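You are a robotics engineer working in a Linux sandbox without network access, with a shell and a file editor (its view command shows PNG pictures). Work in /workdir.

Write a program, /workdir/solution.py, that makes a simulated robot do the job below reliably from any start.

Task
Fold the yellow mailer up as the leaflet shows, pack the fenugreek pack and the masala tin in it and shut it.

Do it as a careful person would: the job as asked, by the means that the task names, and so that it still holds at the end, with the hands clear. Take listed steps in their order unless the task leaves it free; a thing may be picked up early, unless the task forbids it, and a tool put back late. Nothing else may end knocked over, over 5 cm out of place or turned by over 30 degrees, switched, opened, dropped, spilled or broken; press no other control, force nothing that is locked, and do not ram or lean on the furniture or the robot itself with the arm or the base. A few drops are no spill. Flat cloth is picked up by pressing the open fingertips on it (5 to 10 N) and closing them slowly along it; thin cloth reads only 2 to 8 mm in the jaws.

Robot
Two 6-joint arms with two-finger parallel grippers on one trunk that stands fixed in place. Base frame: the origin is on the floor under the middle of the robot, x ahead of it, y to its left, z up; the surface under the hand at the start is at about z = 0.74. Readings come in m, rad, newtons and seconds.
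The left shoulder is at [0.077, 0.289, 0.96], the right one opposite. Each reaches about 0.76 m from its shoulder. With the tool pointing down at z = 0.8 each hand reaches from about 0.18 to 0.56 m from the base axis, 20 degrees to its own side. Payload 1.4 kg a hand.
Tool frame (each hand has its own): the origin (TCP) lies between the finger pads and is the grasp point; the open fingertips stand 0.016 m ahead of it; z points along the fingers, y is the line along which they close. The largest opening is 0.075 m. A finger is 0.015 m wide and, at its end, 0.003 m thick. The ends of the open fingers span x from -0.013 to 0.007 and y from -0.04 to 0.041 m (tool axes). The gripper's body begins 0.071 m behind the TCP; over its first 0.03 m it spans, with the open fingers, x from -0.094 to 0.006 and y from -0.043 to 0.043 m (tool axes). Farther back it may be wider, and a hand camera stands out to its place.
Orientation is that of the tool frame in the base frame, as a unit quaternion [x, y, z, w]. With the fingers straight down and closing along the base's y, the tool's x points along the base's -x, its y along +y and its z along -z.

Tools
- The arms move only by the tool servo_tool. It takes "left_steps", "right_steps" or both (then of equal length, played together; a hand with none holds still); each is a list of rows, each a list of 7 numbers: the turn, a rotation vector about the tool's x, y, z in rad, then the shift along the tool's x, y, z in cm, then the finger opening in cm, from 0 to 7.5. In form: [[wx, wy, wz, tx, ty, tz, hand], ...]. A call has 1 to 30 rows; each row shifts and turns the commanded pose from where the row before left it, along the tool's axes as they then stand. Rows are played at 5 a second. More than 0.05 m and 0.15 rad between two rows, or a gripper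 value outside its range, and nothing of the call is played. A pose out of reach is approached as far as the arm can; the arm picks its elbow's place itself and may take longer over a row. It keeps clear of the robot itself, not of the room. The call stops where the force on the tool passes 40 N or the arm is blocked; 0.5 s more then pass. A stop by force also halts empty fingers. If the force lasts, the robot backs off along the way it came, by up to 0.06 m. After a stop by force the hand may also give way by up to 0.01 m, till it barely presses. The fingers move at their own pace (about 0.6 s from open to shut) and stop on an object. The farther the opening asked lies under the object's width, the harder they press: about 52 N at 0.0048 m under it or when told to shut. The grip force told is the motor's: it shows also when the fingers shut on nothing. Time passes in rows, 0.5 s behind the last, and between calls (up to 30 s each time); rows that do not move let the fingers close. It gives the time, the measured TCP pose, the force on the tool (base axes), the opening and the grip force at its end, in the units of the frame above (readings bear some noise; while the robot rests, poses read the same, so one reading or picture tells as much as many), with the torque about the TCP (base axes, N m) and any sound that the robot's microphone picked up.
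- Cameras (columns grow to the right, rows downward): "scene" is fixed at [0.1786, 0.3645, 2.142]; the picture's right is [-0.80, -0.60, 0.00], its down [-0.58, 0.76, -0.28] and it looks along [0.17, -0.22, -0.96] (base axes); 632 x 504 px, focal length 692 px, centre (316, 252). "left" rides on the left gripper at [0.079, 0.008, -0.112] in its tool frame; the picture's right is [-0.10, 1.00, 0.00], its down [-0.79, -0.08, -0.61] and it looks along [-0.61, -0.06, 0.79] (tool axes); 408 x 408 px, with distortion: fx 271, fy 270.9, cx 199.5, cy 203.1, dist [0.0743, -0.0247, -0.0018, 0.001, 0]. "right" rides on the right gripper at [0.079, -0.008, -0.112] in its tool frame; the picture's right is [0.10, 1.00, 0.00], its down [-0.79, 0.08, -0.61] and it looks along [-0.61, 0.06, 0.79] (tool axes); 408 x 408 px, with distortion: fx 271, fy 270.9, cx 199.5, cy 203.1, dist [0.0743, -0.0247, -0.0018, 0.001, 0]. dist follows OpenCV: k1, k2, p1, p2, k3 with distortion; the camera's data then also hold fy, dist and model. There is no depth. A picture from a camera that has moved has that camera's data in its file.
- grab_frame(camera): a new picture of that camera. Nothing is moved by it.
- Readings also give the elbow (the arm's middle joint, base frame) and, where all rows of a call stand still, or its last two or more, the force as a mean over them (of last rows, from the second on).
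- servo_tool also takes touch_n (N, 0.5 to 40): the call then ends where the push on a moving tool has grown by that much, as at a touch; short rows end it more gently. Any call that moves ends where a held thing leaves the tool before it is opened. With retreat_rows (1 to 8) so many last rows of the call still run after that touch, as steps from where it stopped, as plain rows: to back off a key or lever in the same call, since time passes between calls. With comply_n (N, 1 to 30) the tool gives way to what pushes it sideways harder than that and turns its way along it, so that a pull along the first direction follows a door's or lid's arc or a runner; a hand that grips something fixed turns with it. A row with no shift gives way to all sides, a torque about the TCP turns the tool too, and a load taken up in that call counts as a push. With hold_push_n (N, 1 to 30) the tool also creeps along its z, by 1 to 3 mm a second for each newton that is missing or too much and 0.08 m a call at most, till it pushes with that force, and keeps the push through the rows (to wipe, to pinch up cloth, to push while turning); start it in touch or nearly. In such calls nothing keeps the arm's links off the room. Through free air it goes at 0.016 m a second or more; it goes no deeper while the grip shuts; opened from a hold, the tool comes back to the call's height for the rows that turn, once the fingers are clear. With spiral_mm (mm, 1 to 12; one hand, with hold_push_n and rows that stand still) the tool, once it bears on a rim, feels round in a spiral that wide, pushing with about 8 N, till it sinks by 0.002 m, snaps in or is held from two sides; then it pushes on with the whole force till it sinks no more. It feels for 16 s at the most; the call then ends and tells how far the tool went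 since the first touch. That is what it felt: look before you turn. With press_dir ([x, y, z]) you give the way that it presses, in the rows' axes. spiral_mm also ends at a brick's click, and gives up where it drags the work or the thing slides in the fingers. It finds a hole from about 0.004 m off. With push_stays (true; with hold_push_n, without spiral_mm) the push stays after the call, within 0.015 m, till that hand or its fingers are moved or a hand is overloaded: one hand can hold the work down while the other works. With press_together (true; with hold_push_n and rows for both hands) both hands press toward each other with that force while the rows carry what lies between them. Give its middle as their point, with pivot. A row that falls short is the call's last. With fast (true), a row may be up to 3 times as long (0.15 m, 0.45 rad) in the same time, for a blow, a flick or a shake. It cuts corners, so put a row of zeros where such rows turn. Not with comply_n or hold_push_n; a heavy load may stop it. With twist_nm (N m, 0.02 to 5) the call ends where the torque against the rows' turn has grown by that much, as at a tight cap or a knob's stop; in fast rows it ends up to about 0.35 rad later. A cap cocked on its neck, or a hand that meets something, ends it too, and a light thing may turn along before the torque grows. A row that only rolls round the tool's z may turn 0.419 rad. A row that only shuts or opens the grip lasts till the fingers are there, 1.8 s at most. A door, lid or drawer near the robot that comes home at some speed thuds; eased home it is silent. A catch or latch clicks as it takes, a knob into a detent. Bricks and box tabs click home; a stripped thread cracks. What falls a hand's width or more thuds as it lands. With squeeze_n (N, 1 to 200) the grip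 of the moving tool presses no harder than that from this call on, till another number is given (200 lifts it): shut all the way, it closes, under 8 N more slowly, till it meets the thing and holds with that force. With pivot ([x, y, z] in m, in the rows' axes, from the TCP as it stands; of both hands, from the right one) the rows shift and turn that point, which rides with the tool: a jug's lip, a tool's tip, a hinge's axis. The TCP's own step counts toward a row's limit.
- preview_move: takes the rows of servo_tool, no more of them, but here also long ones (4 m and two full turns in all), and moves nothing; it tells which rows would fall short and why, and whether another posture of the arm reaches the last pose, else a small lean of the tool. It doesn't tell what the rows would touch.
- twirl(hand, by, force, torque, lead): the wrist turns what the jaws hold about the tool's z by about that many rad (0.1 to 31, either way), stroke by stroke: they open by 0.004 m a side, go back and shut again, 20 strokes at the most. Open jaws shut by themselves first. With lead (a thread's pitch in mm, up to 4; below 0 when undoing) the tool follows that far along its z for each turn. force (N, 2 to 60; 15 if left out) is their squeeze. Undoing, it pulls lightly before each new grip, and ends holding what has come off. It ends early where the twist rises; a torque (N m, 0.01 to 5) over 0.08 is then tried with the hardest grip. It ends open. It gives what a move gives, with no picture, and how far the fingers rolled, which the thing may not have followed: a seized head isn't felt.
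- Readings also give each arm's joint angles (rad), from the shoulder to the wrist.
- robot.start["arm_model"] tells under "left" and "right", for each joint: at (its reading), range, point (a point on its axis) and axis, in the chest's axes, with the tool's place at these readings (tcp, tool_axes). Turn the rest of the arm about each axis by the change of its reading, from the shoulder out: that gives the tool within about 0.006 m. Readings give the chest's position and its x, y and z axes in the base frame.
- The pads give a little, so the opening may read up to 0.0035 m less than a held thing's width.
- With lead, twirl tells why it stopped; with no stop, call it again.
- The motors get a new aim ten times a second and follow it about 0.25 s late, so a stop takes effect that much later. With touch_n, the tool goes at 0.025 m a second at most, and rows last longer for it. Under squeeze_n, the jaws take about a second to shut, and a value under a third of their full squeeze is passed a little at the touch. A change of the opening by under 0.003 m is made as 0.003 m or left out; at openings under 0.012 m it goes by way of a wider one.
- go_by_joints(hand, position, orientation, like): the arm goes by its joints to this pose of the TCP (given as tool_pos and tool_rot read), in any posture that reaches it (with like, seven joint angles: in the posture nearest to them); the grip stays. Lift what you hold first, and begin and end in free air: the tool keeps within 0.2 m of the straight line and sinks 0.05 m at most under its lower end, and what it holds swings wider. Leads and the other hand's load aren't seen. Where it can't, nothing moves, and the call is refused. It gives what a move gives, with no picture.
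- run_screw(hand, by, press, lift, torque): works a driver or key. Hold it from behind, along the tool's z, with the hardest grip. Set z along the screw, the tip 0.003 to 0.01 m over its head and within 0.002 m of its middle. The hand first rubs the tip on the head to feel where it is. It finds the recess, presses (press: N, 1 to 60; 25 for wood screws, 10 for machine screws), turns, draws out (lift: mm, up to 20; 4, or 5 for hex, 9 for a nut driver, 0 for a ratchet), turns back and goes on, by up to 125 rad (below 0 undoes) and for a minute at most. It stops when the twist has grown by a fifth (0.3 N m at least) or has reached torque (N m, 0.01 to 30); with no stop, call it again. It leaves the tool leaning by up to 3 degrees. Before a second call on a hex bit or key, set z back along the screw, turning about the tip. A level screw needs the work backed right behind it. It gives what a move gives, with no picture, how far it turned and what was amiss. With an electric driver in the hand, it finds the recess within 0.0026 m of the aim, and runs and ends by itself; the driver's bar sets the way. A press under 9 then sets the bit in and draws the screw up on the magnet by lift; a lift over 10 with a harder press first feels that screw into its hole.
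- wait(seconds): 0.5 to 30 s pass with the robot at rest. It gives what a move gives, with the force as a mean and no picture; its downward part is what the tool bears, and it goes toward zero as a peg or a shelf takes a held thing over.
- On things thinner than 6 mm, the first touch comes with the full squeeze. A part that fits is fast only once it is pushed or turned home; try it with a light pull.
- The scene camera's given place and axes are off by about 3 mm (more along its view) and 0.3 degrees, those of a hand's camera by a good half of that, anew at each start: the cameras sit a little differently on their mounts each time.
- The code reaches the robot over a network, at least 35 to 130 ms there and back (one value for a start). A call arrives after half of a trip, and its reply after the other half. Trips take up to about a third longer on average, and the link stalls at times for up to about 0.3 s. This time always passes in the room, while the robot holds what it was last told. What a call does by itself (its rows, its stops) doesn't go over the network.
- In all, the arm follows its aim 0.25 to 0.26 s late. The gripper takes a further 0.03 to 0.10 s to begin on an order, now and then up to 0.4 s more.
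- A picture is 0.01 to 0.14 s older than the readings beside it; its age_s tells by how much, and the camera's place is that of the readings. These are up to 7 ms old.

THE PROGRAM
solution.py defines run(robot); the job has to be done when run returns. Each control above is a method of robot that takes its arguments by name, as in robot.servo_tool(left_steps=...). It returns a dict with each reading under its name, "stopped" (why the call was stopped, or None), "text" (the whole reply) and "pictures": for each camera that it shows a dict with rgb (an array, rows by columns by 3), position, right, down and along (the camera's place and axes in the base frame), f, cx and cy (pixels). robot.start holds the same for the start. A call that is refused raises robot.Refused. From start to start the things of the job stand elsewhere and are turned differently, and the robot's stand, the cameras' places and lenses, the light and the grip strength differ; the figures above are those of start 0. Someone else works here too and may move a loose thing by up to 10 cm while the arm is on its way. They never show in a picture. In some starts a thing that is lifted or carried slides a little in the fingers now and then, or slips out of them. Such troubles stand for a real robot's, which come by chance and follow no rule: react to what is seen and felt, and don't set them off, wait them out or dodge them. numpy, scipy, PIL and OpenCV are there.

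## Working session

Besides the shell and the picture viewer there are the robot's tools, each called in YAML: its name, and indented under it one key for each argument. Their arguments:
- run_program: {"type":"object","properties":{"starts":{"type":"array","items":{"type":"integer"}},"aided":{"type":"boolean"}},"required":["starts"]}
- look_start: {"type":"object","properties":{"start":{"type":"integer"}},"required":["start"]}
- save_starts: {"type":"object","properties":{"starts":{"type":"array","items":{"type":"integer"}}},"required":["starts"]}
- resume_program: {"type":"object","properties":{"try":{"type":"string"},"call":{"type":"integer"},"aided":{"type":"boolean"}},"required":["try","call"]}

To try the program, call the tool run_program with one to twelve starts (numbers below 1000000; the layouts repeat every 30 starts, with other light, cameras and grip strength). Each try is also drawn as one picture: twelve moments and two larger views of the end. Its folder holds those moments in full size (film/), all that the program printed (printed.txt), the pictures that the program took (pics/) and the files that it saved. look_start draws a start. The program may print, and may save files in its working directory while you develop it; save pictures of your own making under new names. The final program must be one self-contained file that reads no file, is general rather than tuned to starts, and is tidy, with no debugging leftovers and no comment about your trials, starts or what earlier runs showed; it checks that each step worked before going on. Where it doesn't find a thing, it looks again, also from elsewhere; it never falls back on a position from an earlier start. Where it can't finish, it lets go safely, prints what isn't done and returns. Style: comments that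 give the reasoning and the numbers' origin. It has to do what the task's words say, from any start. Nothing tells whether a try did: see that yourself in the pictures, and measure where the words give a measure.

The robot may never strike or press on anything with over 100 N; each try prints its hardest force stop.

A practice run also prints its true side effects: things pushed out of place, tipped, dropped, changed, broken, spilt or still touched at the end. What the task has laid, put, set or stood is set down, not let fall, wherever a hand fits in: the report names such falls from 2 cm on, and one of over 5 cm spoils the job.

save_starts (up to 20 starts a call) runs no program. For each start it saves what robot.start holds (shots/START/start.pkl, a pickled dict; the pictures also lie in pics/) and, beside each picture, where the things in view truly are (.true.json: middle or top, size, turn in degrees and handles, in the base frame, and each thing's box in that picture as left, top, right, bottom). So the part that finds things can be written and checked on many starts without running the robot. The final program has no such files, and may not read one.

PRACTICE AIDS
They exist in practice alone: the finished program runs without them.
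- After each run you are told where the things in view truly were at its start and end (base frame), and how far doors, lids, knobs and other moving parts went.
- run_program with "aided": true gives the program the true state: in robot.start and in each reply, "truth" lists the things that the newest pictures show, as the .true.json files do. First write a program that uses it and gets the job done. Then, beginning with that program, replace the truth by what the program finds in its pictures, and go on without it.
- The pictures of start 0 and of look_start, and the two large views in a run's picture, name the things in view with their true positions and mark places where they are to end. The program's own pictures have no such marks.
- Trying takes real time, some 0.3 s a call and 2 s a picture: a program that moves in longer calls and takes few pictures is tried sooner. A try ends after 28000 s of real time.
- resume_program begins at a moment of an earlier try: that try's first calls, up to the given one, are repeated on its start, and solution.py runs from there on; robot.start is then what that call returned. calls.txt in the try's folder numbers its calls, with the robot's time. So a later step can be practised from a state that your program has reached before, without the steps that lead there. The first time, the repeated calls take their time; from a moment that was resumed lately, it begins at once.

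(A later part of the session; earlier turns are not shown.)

View /workdir/v/m0.png

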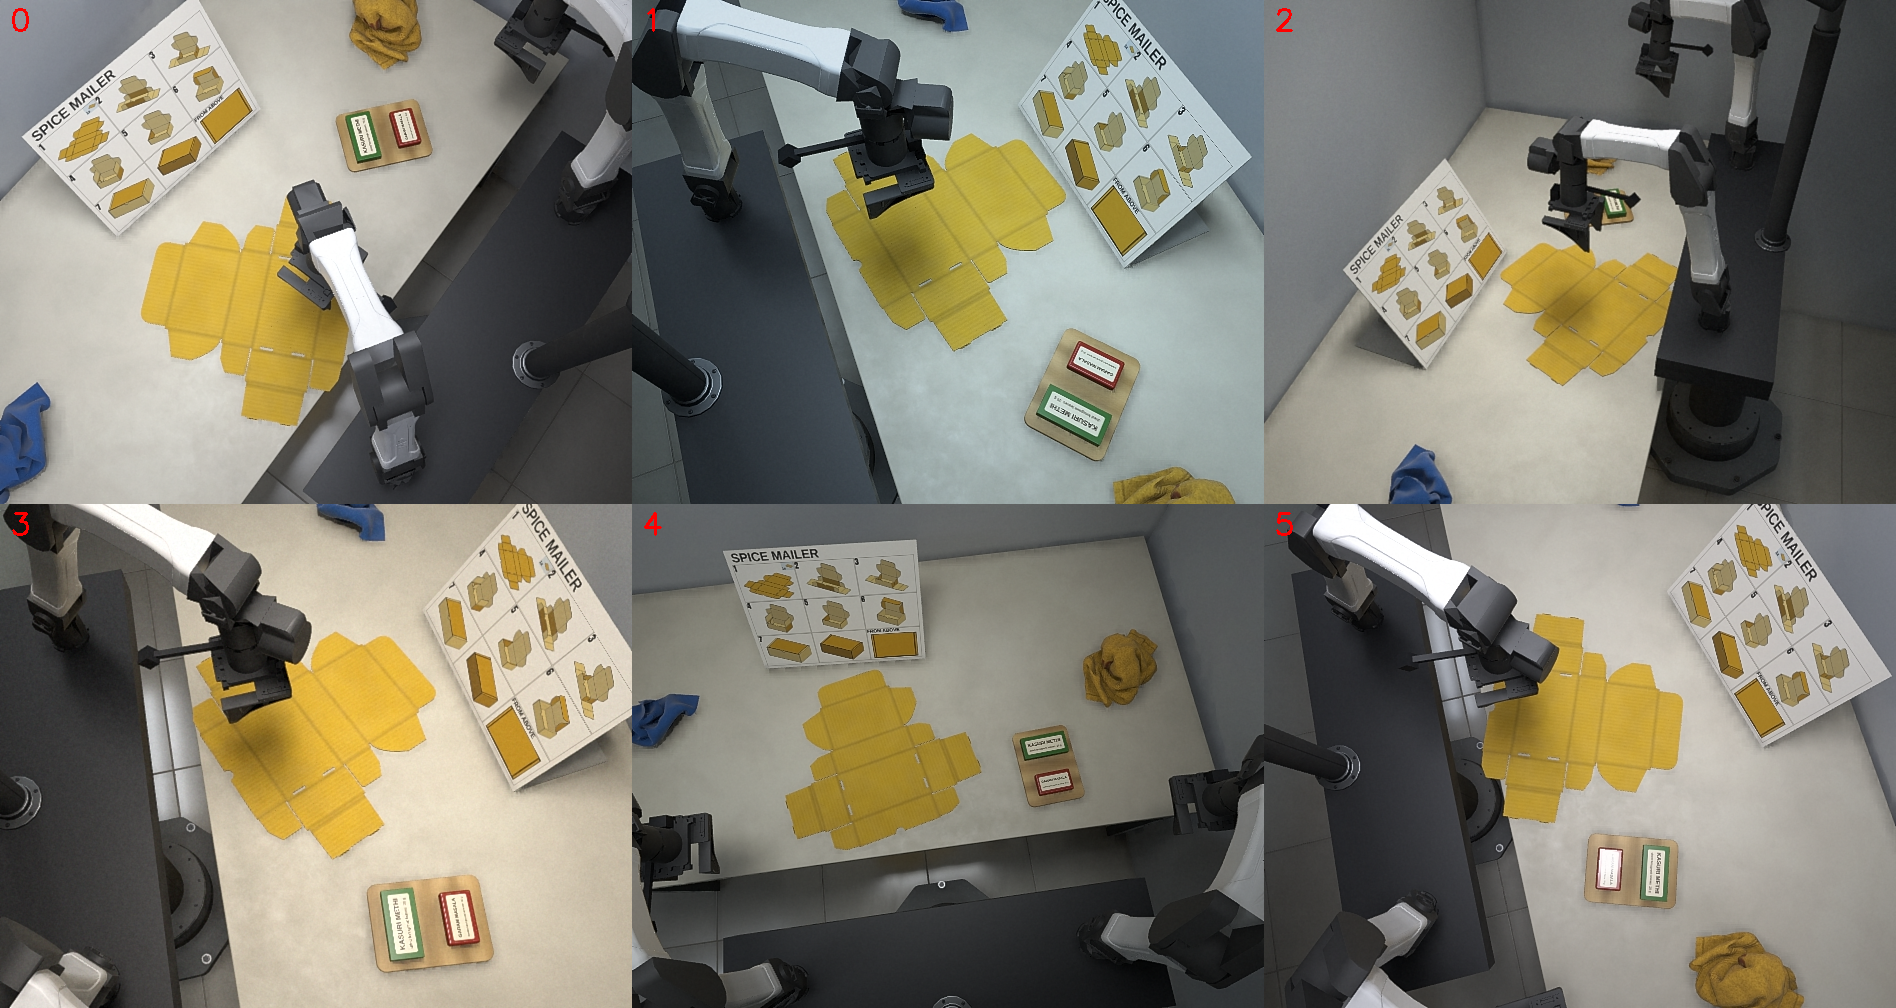

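View /workdir/v/leaf.png

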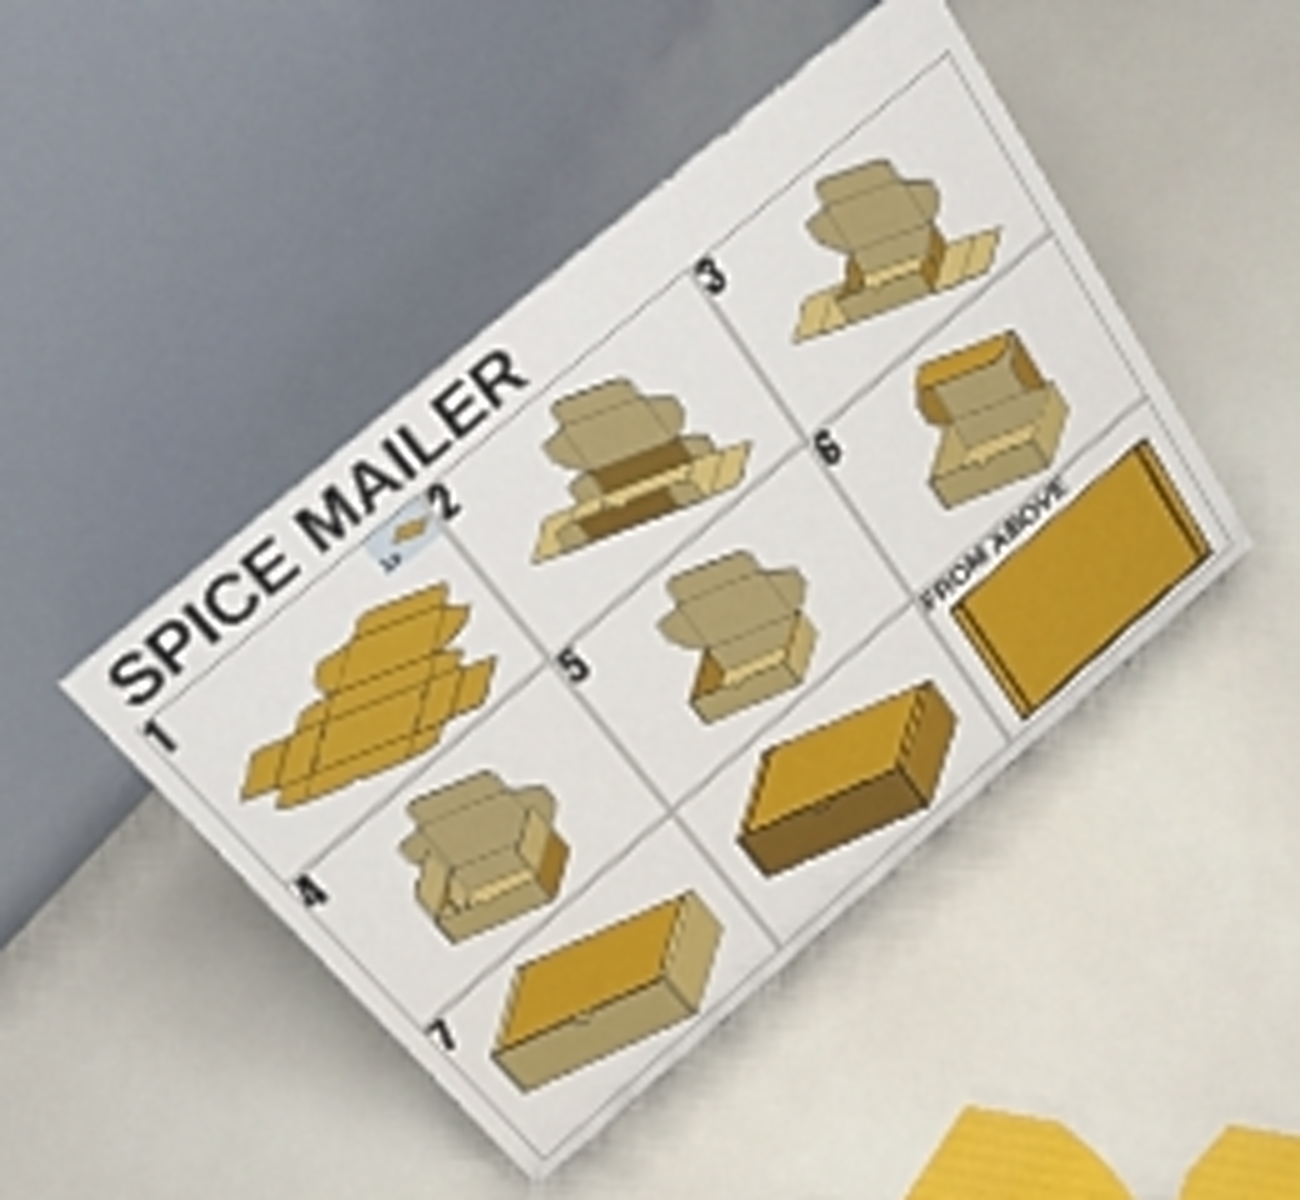

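```bash
cd /workdir; python3 - <<'E'
import json,pickle
import numpy as np
for s in range(30):
    d={t['name']:t for t in json.load(open(f'/workdir/shots/{s}/pics/000_scene.true.json'))['things']}
    m=[k for k in d if k.endswith('mailer')][0]
    st=pickle.load(open(f'shots/{s}/start.pkl','rb'))
    p=st['pictures']['scene']
    print(s,d[m]['centre'],d[m]['size'],d[m]['yaw'],[ (k[:4],d[k]['centre'],d[k].get('size'),d[k].get('yaw')) for k in d if 'mailer' not in k and 'size' in d[k]], len(d))
    print('     ',p['position'],p['f'],p['rgb'].shape, st['left_tool_pos'],st['right_tool_pos'], st['chest position'])
d=json.load(open(f'/workdir/shots/1/pics/000_scene.true.json'))['things']
for t in d: print(t)
E
```

```text
0 [0.398, 0.166, 0.741] [0.206, 0.123, 0.003] -63.0 [('fenu', [0.498, -0.222, 0.758], [0.11, 0.054, 0.018], -40.0), ('masa', [0.438, -0.294, 0.758], [0.085, 0.052, 0.018], -40.0)] 16
      [0.1786 0.3645 2.142 ] 692.4 (504, 632, 3) [0.3111, 0.1147, 0.9511] [0.2636, -0.4661, 0.9674] [0.0001, -0.0001, 0.9599]
1 [0.367, 0.189, 0.741] [0.206, 0.123, 0.003] -80.0 [('fenu', [0.497, -0.226, 0.758], [0.11, 0.054, 0.018], 131.0), ('masa', [0.567, -0.164, 0.758], [0.085, 0.052, 0.018], 131.0)] 16
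      [ 0.2181 -0.3688  1.8063] 632.1 (504, 632, 3) [0.29, 0.1629, 0.9784] [0.3433, -0.502, 0.9509] [-0.0, 0.0001, 0.96]
2 [0.307, 0.238, 0.741] [0.206, 0.123, 0.003] -115.0 [('fenu', [0.392, -0.155, 0.758], [0.11, 0.054, 0.018], 115.0), ('masa', [0.477, -0.115, 0.758], [0.085, 0.052, 0.018], 115.0)] 16
      [0.0725 1.3443 2.012 ] 692.4 (504, 632, 3) [0.346, 0.2543, 1.0024] [0.2968, -0.4103, 1.005] [0.0001, 0.0, 0.96]
3 [0.4, 0.069, 0.741] [0.206, 0.123, 0.003] -68.0 [('fenu', [0.519, -0.301, 0.758], [0.11, 0.054, 0.018], 84.0), ('masa', [0.612, -0.311, 0.758], [0.085, 0.052, 0.018], 84.0)] 16
      [ 0.3488 -0.4262  1.7829] 621.6 (504, 632, 3) [0.3222, 0.0733, 0.9529] [0.2348, -0.4977, 0.9791] [0.0003, 0.0001, 0.96]
4 [0.461, 0.095, 0.741] [0.206, 0.123, 0.003] -77.0 [('fenu', [0.5, -0.307, 0.758], [0.11, 0.054, 0.018], -87.0), ('masa', [0.406, -0.312, 0.758], [0.085, 0.052, 0.018], -87.0), ('bamb', [0.453, -0.309, 0.744], [0.14, 0.19, 0.009], -87.0)] 12
      [ 0.1951 -0.0215  1.8545] 464.9 (504, 632, 3) [0.2852, 0.4315, 0.9767] [0.2399, -0.4931, 0.9856] [-0.0, -0.0, 0.96]
5 [0.369, 0.042, 0.741] [0.206, 0.123, 0.003] -112.0 [('fenu', [0.512, -0.346, 0.758], [0.11, 0.054, 0.018], -109.0), ('masa', [0.423, -0.316, 0.758], [0.085, 0.052, 0.018], -109.0)] 16
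      [ 0.375  -0.2683  1.8276] 503.2 (504, 632, 3) [0.2693, 0.0448, 0.9941] [0.2155, -0.51, 0.9766] [0.0, 0.0001, 0.96]
6 [0.447, 0.14, 0.741] [0.206, 0.123, 0.003] -123.0 [('fenu', [0.542, -0.228, 0.758], [0.11, 0.054, 0.018], -63.0), ('masa', [0.458, -0.271, 0.758], [0.085, 0.052, 0.018], -63.0), ('bamb', [0.5, -0.249, 0.744], [0.14, 0.19, 0.009], -63.0)] 12
      [0.2172 0.0965 1.8822] 520.0 (504, 632, 3) [0.3335, 0.5136, 0.9519] [0.2567, -0.4694, 0.9704] [-0.0001, -0.0, 0.9599]
7 [0.386, 0.103, 0.742] [0.206, 0.123, 0.003] -111.0 [('fenu', [0.363, -0.203, 0.758], [0.11, 0.054, 0.018], 52.0), ('masa', [0.437, -0.261, 0.758], [0.085, 0.052, 0.018], 52.0), ('bamb', [0.4, -0.232, 0.744], [0.14, 0.19, 0.009], 52.0)] 16
      [0.3888 0.3276 1.7295] 529.8 (504, 632, 3) [0.2594, 0.0886, 0.9996] [0.35, -0.184, 0.9515] [-0.0, 0.0001, 0.9601]
8 [0.437, 0.282, 0.741] [0.206, 0.123, 0.003] -67.0 [('fenu', [0.509, -0.112, 0.758], [0.11, 0.054, 0.018], -37.0), ('masa', [0.452, -0.186, 0.758], [0.085, 0.052, 0.018], -37.0)] 16
      [0.2089 0.3336 1.8365] 588.6 (504, 632, 3) [0.3272, 0.2187, 0.9499] [0.3734, -0.4543, 0.9507] [-0.0002, 0.0002, 0.96]
9 [0.345, 0.129, 0.741] [0.206, 0.123, 0.003] -127.0 [('fenu', [0.378, -0.214, 0.758], [0.11, 0.054, 0.018], 109.0), ('masa', [0.467, -0.184, 0.758], [0.085, 0.052, 0.018], 109.0)] 16
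      [ 0.2692 -0.3555  1.7902] 683.1 (504, 632, 3) [0.3131, 0.1098, 0.9909] [0.3253, -0.5262, 0.9535] [-0.0002, 0.0001, 0.9601]
10 [0.498, 0.187, 0.741] [0.206, 0.123, 0.003] -65.0 [('fenu', [0.527, -0.17, 0.758], [0.11, 0.054, 0.018], -81.0), ('masa', [0.434, -0.185, 0.758], [0.085, 0.052, 0.018], -81.0), ('bamb', [0.48, -0.177, 0.744], [0.14, 0.19, 0.009], -81.0)] 10
      [0.3071 0.0071 1.881 ] 426.6 (504, 632, 3) [0.2501, 0.4794, 1.0037] [0.2755, -0.4437, 0.9876] [-0.0001, 0.0001, 0.9603]
11 [0.335, 0.116, 0.741] [0.206, 0.123, 0.003] -74.0 [('fenu', [0.569, -0.305, 0.758], [0.11, 0.054, 0.018], -50.0), ('masa', [0.497, -0.365, 0.758], [0.085, 0.052, 0.018], -50.0)] 16
      [0.2798 0.1808 1.8455] 484.0 (504, 632, 3) [0.2645, 0.0673, 0.9844] [0.289, -0.562, 0.9522] [-0.0001, -0.0, 0.9602]
12 [0.466, 0.091, 0.741] [0.206, 0.123, 0.003] -75.0 [('fenu', [0.631, -0.26, 0.758], [0.11, 0.054, 0.018], -79.0), ('masa', [0.539, -0.278, 0.758], [0.085, 0.052, 0.018], -79.0)] 12
      [ 0.331  -0.1247  1.9017] 407.4 (504, 632, 3) [0.2742, 0.4388, 0.9661] [0.3013, -0.55, 0.9525] [0.0, -0.0001, 0.96]
13 [0.293, 0.253, 0.741] [0.206, 0.123, 0.003] -91.0 [('fenu', [0.415, -0.17, 0.758], [0.11, 0.054, 0.018], 179.0), ('masa', [0.416, -0.076, 0.758], [0.085, 0.052, 0.018], 179.0)] 16
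      [ 0.1536 -0.0274  1.8557] 557.7 (504, 632, 3) [0.3031, 0.2555, 0.9739] [0.3831, -0.439, 0.9484] [-0.0002, 0.0002, 0.9598]
14 [0.416, 0.345, 0.741] [0.206, 0.123, 0.003] -95.0 [('fenu', [0.427, 0.004, 0.758], [0.11, 0.054, 0.018], 14.0), ('masa', [0.45, -0.087, 0.758], [0.085, 0.052, 0.018], 14.0)] 16
      [ 0.1671 -0.3693  1.6972] 692.4 (504, 632, 3) [0.3378, 0.3537, 0.9801] [0.31, -0.3649, 0.9481] [-0.0, 0.0, 0.9601]
15 [0.386, 0.133, 0.741] [0.206, 0.123, 0.003] -69.0 [('fenu', [0.546, -0.238, 0.758], [0.11, 0.054, 0.018], 125.0), ('masa', [0.623, -0.185, 0.758], [0.085, 0.052, 0.018], 125.0)] 16
      [ 0.2574 -0.3325  1.8326] 567.0 (504, 632, 3) [0.3068, 0.1354, 0.9522] [0.2632, -0.465, 0.9749] [-0.0001, 0.0001, 0.9598]
16 [0.388, 0.272, 0.741] [0.206, 0.123, 0.003] -89.0 [('fenu', [0.464, -0.177, 0.758], [0.11, 0.054, 0.018], 153.0), ('masa', [0.506, -0.093, 0.758], [0.085, 0.052, 0.018], 153.0)] 16
      [0.2285 0.133  1.863 ] 492.8 (504, 632, 3) [0.3266, 0.2246, 1.0028] [0.3719, -0.4508, 0.9483] [0.0001, 0.0001, 0.96]
17 [0.486, 0.209, 0.741] [0.206, 0.123, 0.003] -23.0 [('fenu', [0.411, -0.149, 0.758], [0.11, 0.054, 0.018], 84.0), ('masa', [0.504, -0.159, 0.758], [0.085, 0.052, 0.018], 84.0), ('bamb', [0.457, -0.154, 0.744], [0.14, 0.19, 0.009], 84.0)] 16
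      [0.5112 0.7268 1.6148] 488.5 (504, 632, 3) [0.2937, 0.1612, 1.0064] [0.279, -0.4327, 0.9786] [-0.0001, 0.0001, 0.9601]
18 [0.435, 0.179, 0.741] [0.206, 0.123, 0.003] -81.0 [('fenu', [0.36, -0.187, 0.758], [0.11, 0.054, 0.018], 117.0), ('masa', [0.444, -0.145, 0.758], [0.085, 0.052, 0.018], 117.0), ('bamb', [0.402, -0.166, 0.744], [0.14, 0.19, 0.009], 117.0)] 16
      [ 0.1782 -0.0761  1.7816] 517.1 (504, 632, 3) [0.3284, 0.2243, 0.9502] [0.3137, -0.1098, 0.9859] [0.0, 0.0001, 0.9601]
19 [0.354, 0.083, 0.741] [0.206, 0.123, 0.003] -92.0 [('fenu', [0.507, -0.314, 0.758], [0.11, 0.054, 0.018], -88.0), ('masa', [0.413, -0.318, 0.758], [0.085, 0.052, 0.018], -88.0), ('bamb', [0.46, -0.316, 0.744], [0.14, 0.19, 0.009], -88.0)] 16
      [0.2633 0.2612 1.7082] 470.3 (504, 632, 3) [0.2628, 0.0644, 0.9737] [0.3181, -0.2322, 0.9948] [0.0001, -0.0002, 0.9598]
20 [0.377, 0.149, 0.741] [0.206, 0.123, 0.003] -121.0 [('fenu', [0.472, -0.278, 0.758], [0.11, 0.054, 0.018], 9.0), ('masa', [0.486, -0.371, 0.758], [0.085, 0.052, 0.018], 9.0), ('bamb', [0.479, -0.325, 0.744], [0.14, 0.19, 0.009], 9.0)] 16
      [ 0.235  -0.2489  1.7908] 450.3 (504, 632, 3) [0.2796, 0.4424, 0.9879] [0.3475, -0.1842, 0.9508] [0.0002, 0.0001, 0.96]
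21 [0.5, 0.269, 0.741] [0.206, 0.123, 0.003] -87.0 [('fenu', [0.585, -0.163, 0.758], [0.11, 0.054, 0.018], -146.0), ('masa', [0.532, -0.085, 0.758], [0.085, 0.052, 0.018], -146.0)] 16
      [0.3069 0.3015 1.8246] 616.2 (504, 632, 3) [0.3071, 0.2487, 0.9502] [0.2893, -0.4159, 0.948] [-0.0, -0.0001, 0.9599]
22 [0.392, 0.199, 0.741] [0.206, 0.123, 0.003] -102.0 [('fenu', [0.396, -0.222, 0.758], [0.11, 0.054, 0.018], 112.0), ('masa', [0.483, -0.186, 0.758], [0.085, 0.052, 0.018], 112.0)] 16
      [0.3024 0.3513 1.7704] 526.0 (504, 632, 3) [0.3031, 0.1367, 0.9714] [0.2754, -0.4423, 0.97] [-0.0001, -0.0001, 0.9599]
23 [0.41, 0.195, 0.741] [0.206, 0.123, 0.003] -106.0 [('fenu', [0.345, -0.25, 0.758], [0.11, 0.054, 0.018], 116.0), ('masa', [0.43, -0.209, 0.758], [0.085, 0.052, 0.018], 116.0), ('bamb', [0.387, -0.229, 0.744], [0.14, 0.19, 0.009], 116.0)] 16
      [0.1561 0.3702 2.1261] 692.4 (504, 632, 3) [0.2993, 0.1483, 0.9828] [0.2726, -0.451, 0.9973] [0.0001, -0.0, 0.9599]
24 [0.396, 0.148, 0.741] [0.206, 0.123, 0.003] -95.0 [('fenu', [0.413, -0.22, 0.758], [0.11, 0.054, 0.018], 5.0), ('masa', [0.422, -0.314, 0.758], [0.085, 0.052, 0.018], 5.0), ('bamb', [0.417, -0.267, 0.744], [0.14, 0.19, 0.009], 5.0)] 16
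      [0.2257 0.2633 1.7889] 558.0 (504, 632, 3) [0.3207, 0.0833, 0.952] [0.3062, -0.1302, 0.9512] [0.0001, -0.0001, 0.96]
25 [0.353, 0.094, 0.741] [0.206, 0.123, 0.003] -93.0 [('fenu', [0.315, -0.278, 0.758], [0.11, 0.054, 0.018], 42.0), ('masa', [0.378, -0.348, 0.758], [0.085, 0.052, 0.018], 42.0), ('bamb', [0.347, -0.313, 0.744], [0.14, 0.19, 0.009], 42.0)] 16
      [0.2451 0.2116 1.7948] 498.7 (504, 632, 3) [0.3621, 0.4675, 0.9529] [0.3643, -0.2287, 0.9505] [0.0001, -0.0001, 0.9602]
26 [0.337, 0.192, 0.741] [0.206, 0.123, 0.003] -93.0 [('fenu', [0.465, -0.285, 0.758], [0.11, 0.054, 0.018], 165.0), ('masa', [0.49, -0.194, 0.758], [0.085, 0.052, 0.018], 165.0)] 16
      [0.1069 1.4323 1.7447] 692.4 (504, 632, 3) [0.3473, 0.1888, 0.9508] [0.3356, -0.5104, 0.9518] [0.0, 0.0002, 0.96]
27 [0.373, 0.173, 0.741] [0.206, 0.123, 0.003] -74.0 [('fenu', [0.38, -0.267, 0.758], [0.11, 0.054, 0.018], -132.0), ('masa', [0.31, -0.204, 0.758], [0.085, 0.052, 0.018], -132.0), ('bamb', [0.345, -0.236, 0.744], [0.14, 0.19, 0.009], -132.0)] 16
      [-0.0328  1.2902  1.8981] 692.4 (504, 632, 3) [0.2912, 0.1685, 1.0127] [0.2687, -0.4584, 1.0137] [-0.0001, -0.0002, 0.9601]
28 [0.442, 0.19, 0.741] [0.206, 0.123, 0.003] -71.0 [('fenu', [0.507, -0.163, 0.758], [0.11, 0.054, 0.018], 62.0), ('masa', [0.59, -0.207, 0.758], [0.085, 0.052, 0.018], 62.0), ('bamb', [0.548, -0.185, 0.744], [0.14, 0.19, 0.009], 62.0)] 13
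      [0.1816 0.1917 1.8284] 439.6 (504, 632, 3) [0.2471, 0.4772, 1.0101] [0.2754, -0.4472, 0.949] [0.0001, 0.0, 0.96]
29 [0.303, 0.163, 0.741] [0.206, 0.123, 0.003] -88.0 [('fenu', [0.407, -0.186, 0.758], [0.11, 0.054, 0.018], -14.0), ('masa', [0.384, -0.277, 0.758], [0.085, 0.052, 0.018], -14.0)] 16
      [1.0000e-03 6.4900e-01 1.4744e+00] 541.6 (504, 632, 3) [0.3062, 0.1271, 0.9514] [0.3275, -0.5182, 0.9512] [-0.0001, 0.0, 0.9601]
{'name': 'yellow mailer', 'centre': [0.367, 0.189, 0.741], 'size': [0.206, 0.123, 0.003], 'yaw': -80.0, 'tilt': 0, 'foot_top_z': [0.74, 0.743], 'box': [228, 193, 339, 293]}
{'name': 'fenugreek pack', 'centre': [0.497, -0.226, 0.758], 'size': [0.11, 0.054, 0.018], 'yaw': 131.0, 'tilt': 0, 'foot_top_z': [0.749, 0.767], 'box': [404, 384, 480, 447]}
{'name': 'yellow mailer inside', 'top': [0.371, 0.19, 0.743], 'size': [0.162, 0.096], 'yaw': -80.0}
{'name': 'masala tin', 'centre': [0.567, -0.164, 0.758], 'size': [0.085, 0.052, 0.018], 'yaw': 131.0, 'tilt': 0, 'foot_top_z': [0.749, 0.767], 'box': [434, 341, 493, 391]}
{'name': 'yellow mailer front wall', 'centre': [0.276, 0.172, 0.741], 'moves': 'turns', 'axis': [-0.18, 0.98, 0.0], 'pivot': [0.307, 0.178, 0.741], 'now': 0.0, 'shut_open': [90.0, 0.0], 'box': [200, 210, 280, 309]}
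{'name': 'yellow mailer right front ear', 'centre': [0.3, 0.047, 0.741], 'handles': [[0.308, 0.026, 0.741]], 'moves': 'turns', 'axis': [-0.98, -0.18, 0.0], 'pivot': [0.293, 0.074, 0.741], 'now': -0.0, 'shut_open': [90.0, 0.0], 'box': [251, 293, 294, 330]}
{'name': 'yellow mailer left front ear', 'centre': [0.254, 0.298, 0.741], 'handles': [[0.254, 0.32, 0.741]], 'moves': 'turns', 'axis': [0.98, 0.18, 0.0], 'pivot': [0.257, 0.27, 0.741], 'now': -0.0, 'shut_open': [90.0, 0.0], 'box': [194, 190, 227, 224]}
{'name': 'yellow mailer right outer wall', 'centre': [0.391, 0.056, 0.741], 'moves': 'turns', 'axis': [-0.98, -0.18, 0.0], 'pivot': [0.386, 0.087, 0.741], 'now': 0.0, 'shut_open': [90.0, 0.0], 'box': [281, 262, 358, 322]}
{'name': 'yellow mailer left outer wall', 'centre': [0.343, 0.322, 0.741], 'moves': 'turns', 'axis': [0.98, 0.18, 0.0], 'pivot': [0.349, 0.29, 0.741], 'now': 0.0, 'shut_open': [90.0, 0.0], 'box': [213, 175, 265, 209]}
{'name': 'yellow mailer back wall', 'centre': [0.459, 0.206, 0.741], 'moves': 'turns', 'axis': [0.18, -0.98, 0.0], 'pivot': [0.428, 0.2, 0.741], 'now': -0.0, 'shut_open': [90.0, 0.0], 'box': [291, 169, 367, 260]}
{'name': 'yellow mailer right wall top', 'centre': [0.398, 0.022, 0.741], 'moves': 'turns', 'axis': [-0.98, -0.18, 0.0], 'pivot': [0.397, 0.025, 0.741], 'now': 0.0, 'shut_open': [90.0, 0.0], 'box': [301, 290, 358, 323]}
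{'name': 'yellow t-shirt', 'centre': [0.583, -0.441, 0.772], 'corners': [[0.482, -0.39, 0.744], [0.63, -0.559, 0.748], [0.682, -0.485, 0.742], [0.512, -0.341, 0.743]], 'top_z': 0.851, 'own_corners': [[0.504, -0.445, 0.741], [0.576, -0.437, 0.741], [0.632, -0.539, 0.741], [0.528, -0.364, 0.741]], 'lies_open': 0.21, 'neck': [0.667, -0.464, 0.745], 'box': [481, 467, 603, 504]}
{'name': 'yellow mailer left wall top', 'centre': [0.337, 0.356, 0.741], 'moves': 'turns', 'axis': [0.98, 0.18, 0.0], 'pivot': [0.337, 0.352, 0.741], 'now': 0.0, 'shut_open': [90.0, 0.0], 'box': [213, 177, 225, 184]}
{'name': 'yellow mailer right inner wall', 'centre': [0.404, -0.012, 0.741], 'handles': [[0.408, -0.035, 0.741]], 'moves': 'turns', 'axis': [-0.98, -0.18, 0.0], 'pivot': [0.398, 0.019, 0.741], 'now': 0.0, 'shut_open': [90.0, 0.0], 'box': [302, 292, 375, 352]}
{'name': 'yellow mailer right back ear', 'centre': [0.48, 0.08, 0.741], 'handles': [[0.48, 0.058, 0.741]], 'moves': 'turns', 'axis': [-0.98, -0.18, 0.0], 'pivot': [0.477, 0.107, 0.741], 'now': 0.0, 'shut_open': [90.0, 0.0], 'box': [340, 245, 375, 283]}
{'name': 'yellow mailer left back ear', 'centre': [0.435, 0.331, 0.741], 'handles': [[0.427, 0.352, 0.741]], 'moves': 'turns', 'axis': [0.98, 0.18, 0.0], 'pivot': [0.441, 0.304, 0.741], 'now': 0.0, 'shut_open': [90.0, 0.0], 'box': [294, 155, 310, 174]}
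```

View /workdir/v/m6.png

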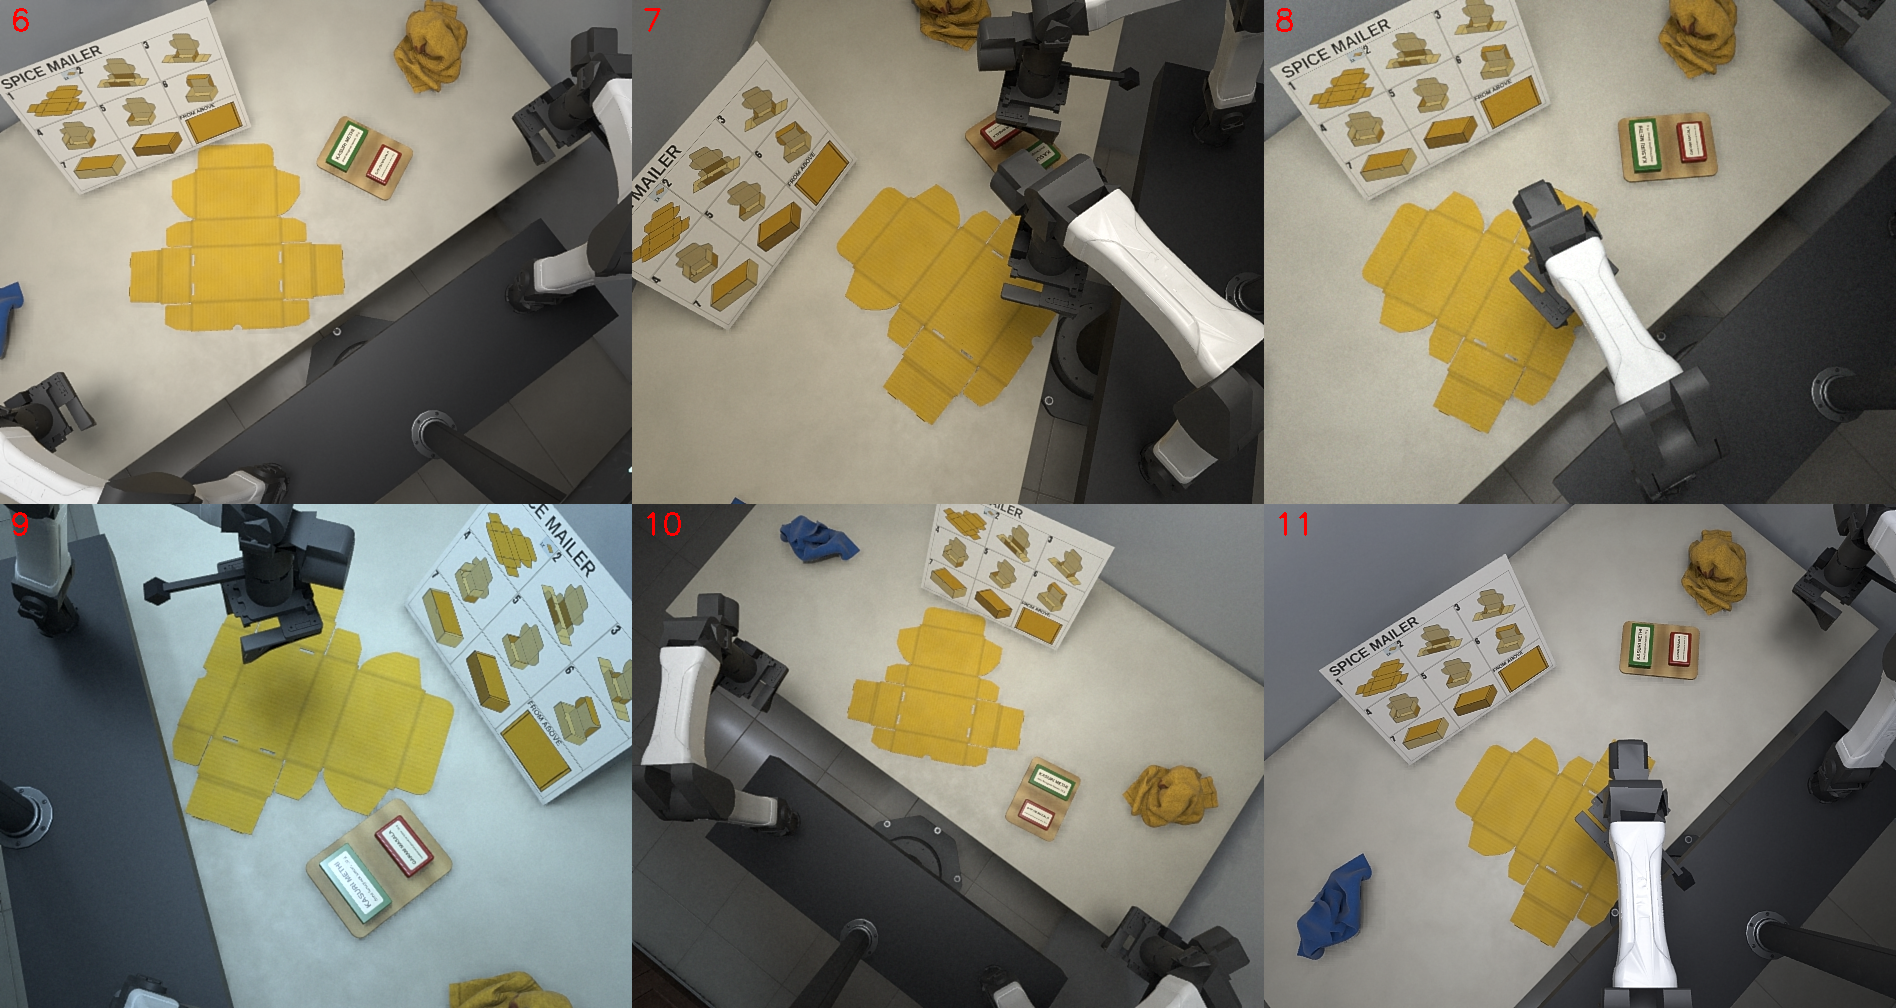

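```bash
cd /workdir; cat > util.py <<'E'
import json,pickle,cv2,numpy as np
def load(s):
    st=pickle.load(open(f'/workdir/shots/{s}/start.pkl','rb'))
    tr={}
    for c in ['left','right','scene']:
        for t in json.load(open(f'/workdir/shots/{s}/pics/000_{c}.true.json'))['things']: tr[t['name']]=t
    return st,tr
def project(cam,P):
    P=np.asarray(P,float); d=P-np.array(cam['position'])
    x=d@np.array(cam['right']); y=d@np.array(cam['down']); z=d@np.array(cam['along'])
    x=x/z;y=y/z
    if cam.get('dist') is not None:
        k1,k2,p1,p2,k3=cam['dist']; r2=x*x+y*y
        g=1+k1*r2+k2*r2*r2+k3*r2**3
        x,y=x*g+2*p1*x*y+p2*(r2+2*x*x), y*g+p1*(r2+2*y*y)+2*p2*x*y
    return np.stack([cam['f']*x+cam['cx'],cam.get('fy',cam['f'])*y+cam['cy']],-1)
def boxframe(tr):
    a=np.array(tr['yellow mailer left inner wall']['pivot'])-np.array(tr['yellow mailer right inner wall']['pivot']) if 'yellow mailer left inner wall' in tr and 'yellow mailer right inner wall' in tr else None
    yaw=np.radians(tr['yellow mailer']['yaw']) if a is None else np.arctan2(-a[1],-a[0])
    c=np.array(tr['yellow mailer']['centre'])
    return c,yaw
def rectify(cam,c,yaw,z,xr=(-.27,.27),yr=(-.16,.34),res=0.0005,rgb=None):
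    u=np.arange(xr[0],xr[1],res); v=np.arange(yr[1],yr[0],-res)
    U,V=np.meshgrid(u,v)
    P=np.stack([c[0]+U*np.cos(yaw)-V*np.sin(yaw),c[1]+U*np.sin(yaw)+V*np.cos(yaw),U*0+z],-1)
    q=project(cam,P).astype(np.float32)
    return cv2.remap(cam['rgb'] if rgb is None else rgb,q[...,0],q[...,1],cv2.INTER_CUBIC)
E
python3 - <<'E'
from util import *
acc={}
for s in range(30):
    st,tr=load(s); c,yaw=boxframe(tr)
    R=np.array([[np.cos(yaw),np.sin(yaw)],[-np.sin(yaw),np.cos(yaw)]])
    for k,t in tr.items():
        if 'mailer' in k:
            for f in ['centre','pivot','top','handles']:
                if f in t:
                    p=np.array(t[f]).reshape(-1,3)[0]; acc.setdefault((k,f),[]).append(R@(p[:2]-c[:2]))
        else: acc.setdefault((k,'seen'),[]).append([0,0])
for k,v in sorted(acc.items()): print(k,len(v),np.round(np.mean(v,0)*1000,1))
st,tr=load(6); c,yaw=boxframe(tr)
im=rectify(st['pictures']['scene'],c,yaw,0.743)
cv2.imwrite('v/r6.png',im[...,::-1])
E
```

```text
('bamboo board', 'seen') 13 [0. 0.]
('blue napkin', 'seen') 1 [0. 0.]
('fenugreek pack', 'seen') 30 [0. 0.]
('masala tin', 'seen') 30 [0. 0.]
('yellow mailer', 'centre') 30 [0. 0.]
('yellow mailer back wall', 'centre') 23 [-0.  93.3]
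('yellow mailer back wall', 'pivot') 23 [ 0.1 61.6]
('yellow mailer front wall', 'centre') 28 [  0.1 -92.6]
('yellow mailer front wall', 'pivot') 28 [  0.  -61.3]
('yellow mailer inside', 'top') 30 [-0.  4.]
('yellow mailer left back ear', 'centre') 26 [-127.4   91.8]
('yellow mailer left back ear', 'handles') 26 [-149.4   87.9]
('yellow mailer left back ear', 'pivot') 26 [-100.    93.8]
('yellow mailer left front ear', 'centre') 30 [-127.3  -91.7]
('yellow mailer left front ear', 'handles') 30 [-149.3  -87.8]
('yellow mailer left front ear', 'pivot') 30 [-99.7 -93.7]
('yellow mailer left inner wall', 'centre') 18 [-2.04e+02  2.00e-01]
('yellow mailer left inner wall', 'handles') 18 [-2.272e+02  1.000e-01]
('yellow mailer left inner wall', 'pivot') 18 [-1.73e+02  1.00e-01]
('yellow mailer left lid wing', 'centre') 5 [-114.7  185.9]
('yellow mailer left lid wing', 'handles') 5 [-137.4  198.8]
('yellow mailer left lid wing', 'pivot') 5 [-91.6 183.2]
('yellow mailer left outer wall', 'centre') 30 [-1.349e+02  1.000e-01]
('yellow mailer left outer wall', 'pivot') 30 [-103.2    0. ]
('yellow mailer left wall top', 'centre') 29 [-169.8    0. ]
('yellow mailer left wall top', 'pivot') 29 [-166.2    0. ]
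('yellow mailer lid', 'centre') 5 [  0.3 184.6]
('yellow mailer lid', 'pivot') 5 [  0.4 125. ]
('yellow mailer right back ear', 'centre') 23 [127.4  91.9]
('yellow mailer right back ear', 'handles') 23 [149.3  88. ]
('yellow mailer right back ear', 'pivot') 23 [99.8 94. ]
('yellow mailer right front ear', 'centre') 25 [127.5 -91.5]
('yellow mailer right front ear', 'handles') 25 [149.5 -87.4]
('yellow mailer right front ear', 'pivot') 25 [100.  -93.6]
('yellow mailer right inner wall', 'centre') 20 [204.2   0.4]
('yellow mailer right inner wall', 'handles') 20 [227.4   0.3]
('yellow mailer right inner wall', 'pivot') 20 [173.1   0.3]
('yellow mailer right lid wing', 'centre') 4 [115.3 185.6]
('yellow mailer right lid wing', 'handles') 4 [138.1 198.2]
('yellow mailer right lid wing', 'pivot') 4 [ 92.3 182.8]
('yellow mailer right outer wall', 'centre') 25 [135.    0.2]
('yellow mailer right outer wall', 'pivot') 25 [103.3   0.2]
('yellow mailer right wall top', 'centre') 23 [169.9   0.4]
('yellow mailer right wall top', 'pivot') 23 [166.3   0.4]
('yellow t-shirt', 'seen') 11 [0. 0.]
```

View /workdir/v/r6.png

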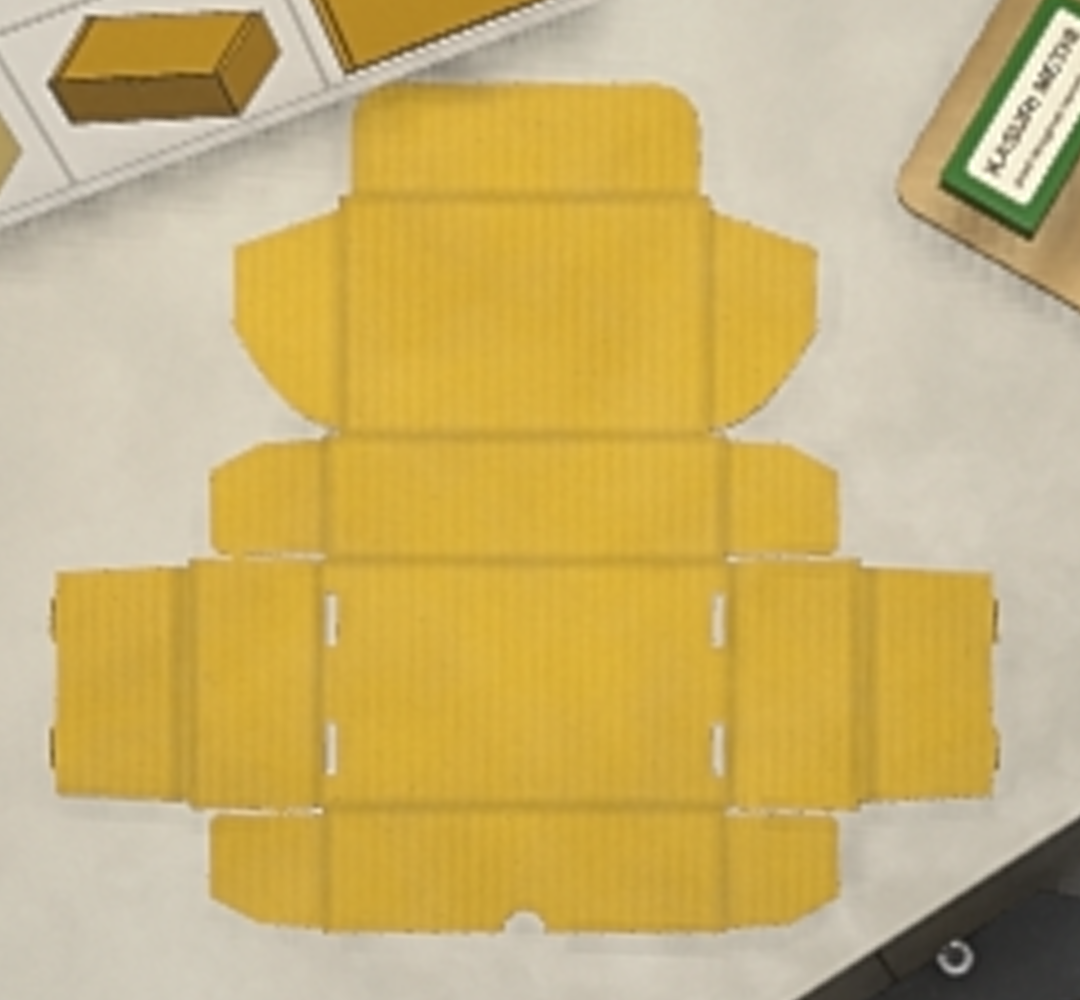

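```bash
cd /workdir; python3 - <<'E'
from util import *
ims=[]
for s in range(30):
    st,tr=load(s)
    im=rectify(st['pictures']['scene'],[0,0,0],-np.pi/2,0.743,xr=(-.7,.6),yr=(0.05,1.0),res=0.004)[...,::-1].copy()
    for x in [.2,.4,.6,.8]:
        r=int((1.0-x)/.004); cv2.line(im,(0,r),(12,r),(0,0,255),1)
    cv2.line(im,(175,225),(175,237),(0,0,255),1)
    cv2.putText(im,str(s),(15,22),0,.7,(0,0,255),2); ims.append(im)
cv2.imwrite('v/all.png',np.vstack([np.hstack(ims[k:k+6]) for k in range(0,30,6)]))
E
pip list 2>/dev/null | head -40; which gcc g++ cc
```

```text
which: no gcc in (/usr/local/sbin:/usr/local/bin:/usr/sbin:/usr/bin:/sbin:/bin)
which: no g++ in (/usr/local/sbin:/usr/local/bin:/usr/sbin:/usr/bin:/sbin:/bin)
which: no cc in (/usr/local/sbin:/usr/local/bin:/usr/sbin:/usr/bin:/sbin:/bin)
```

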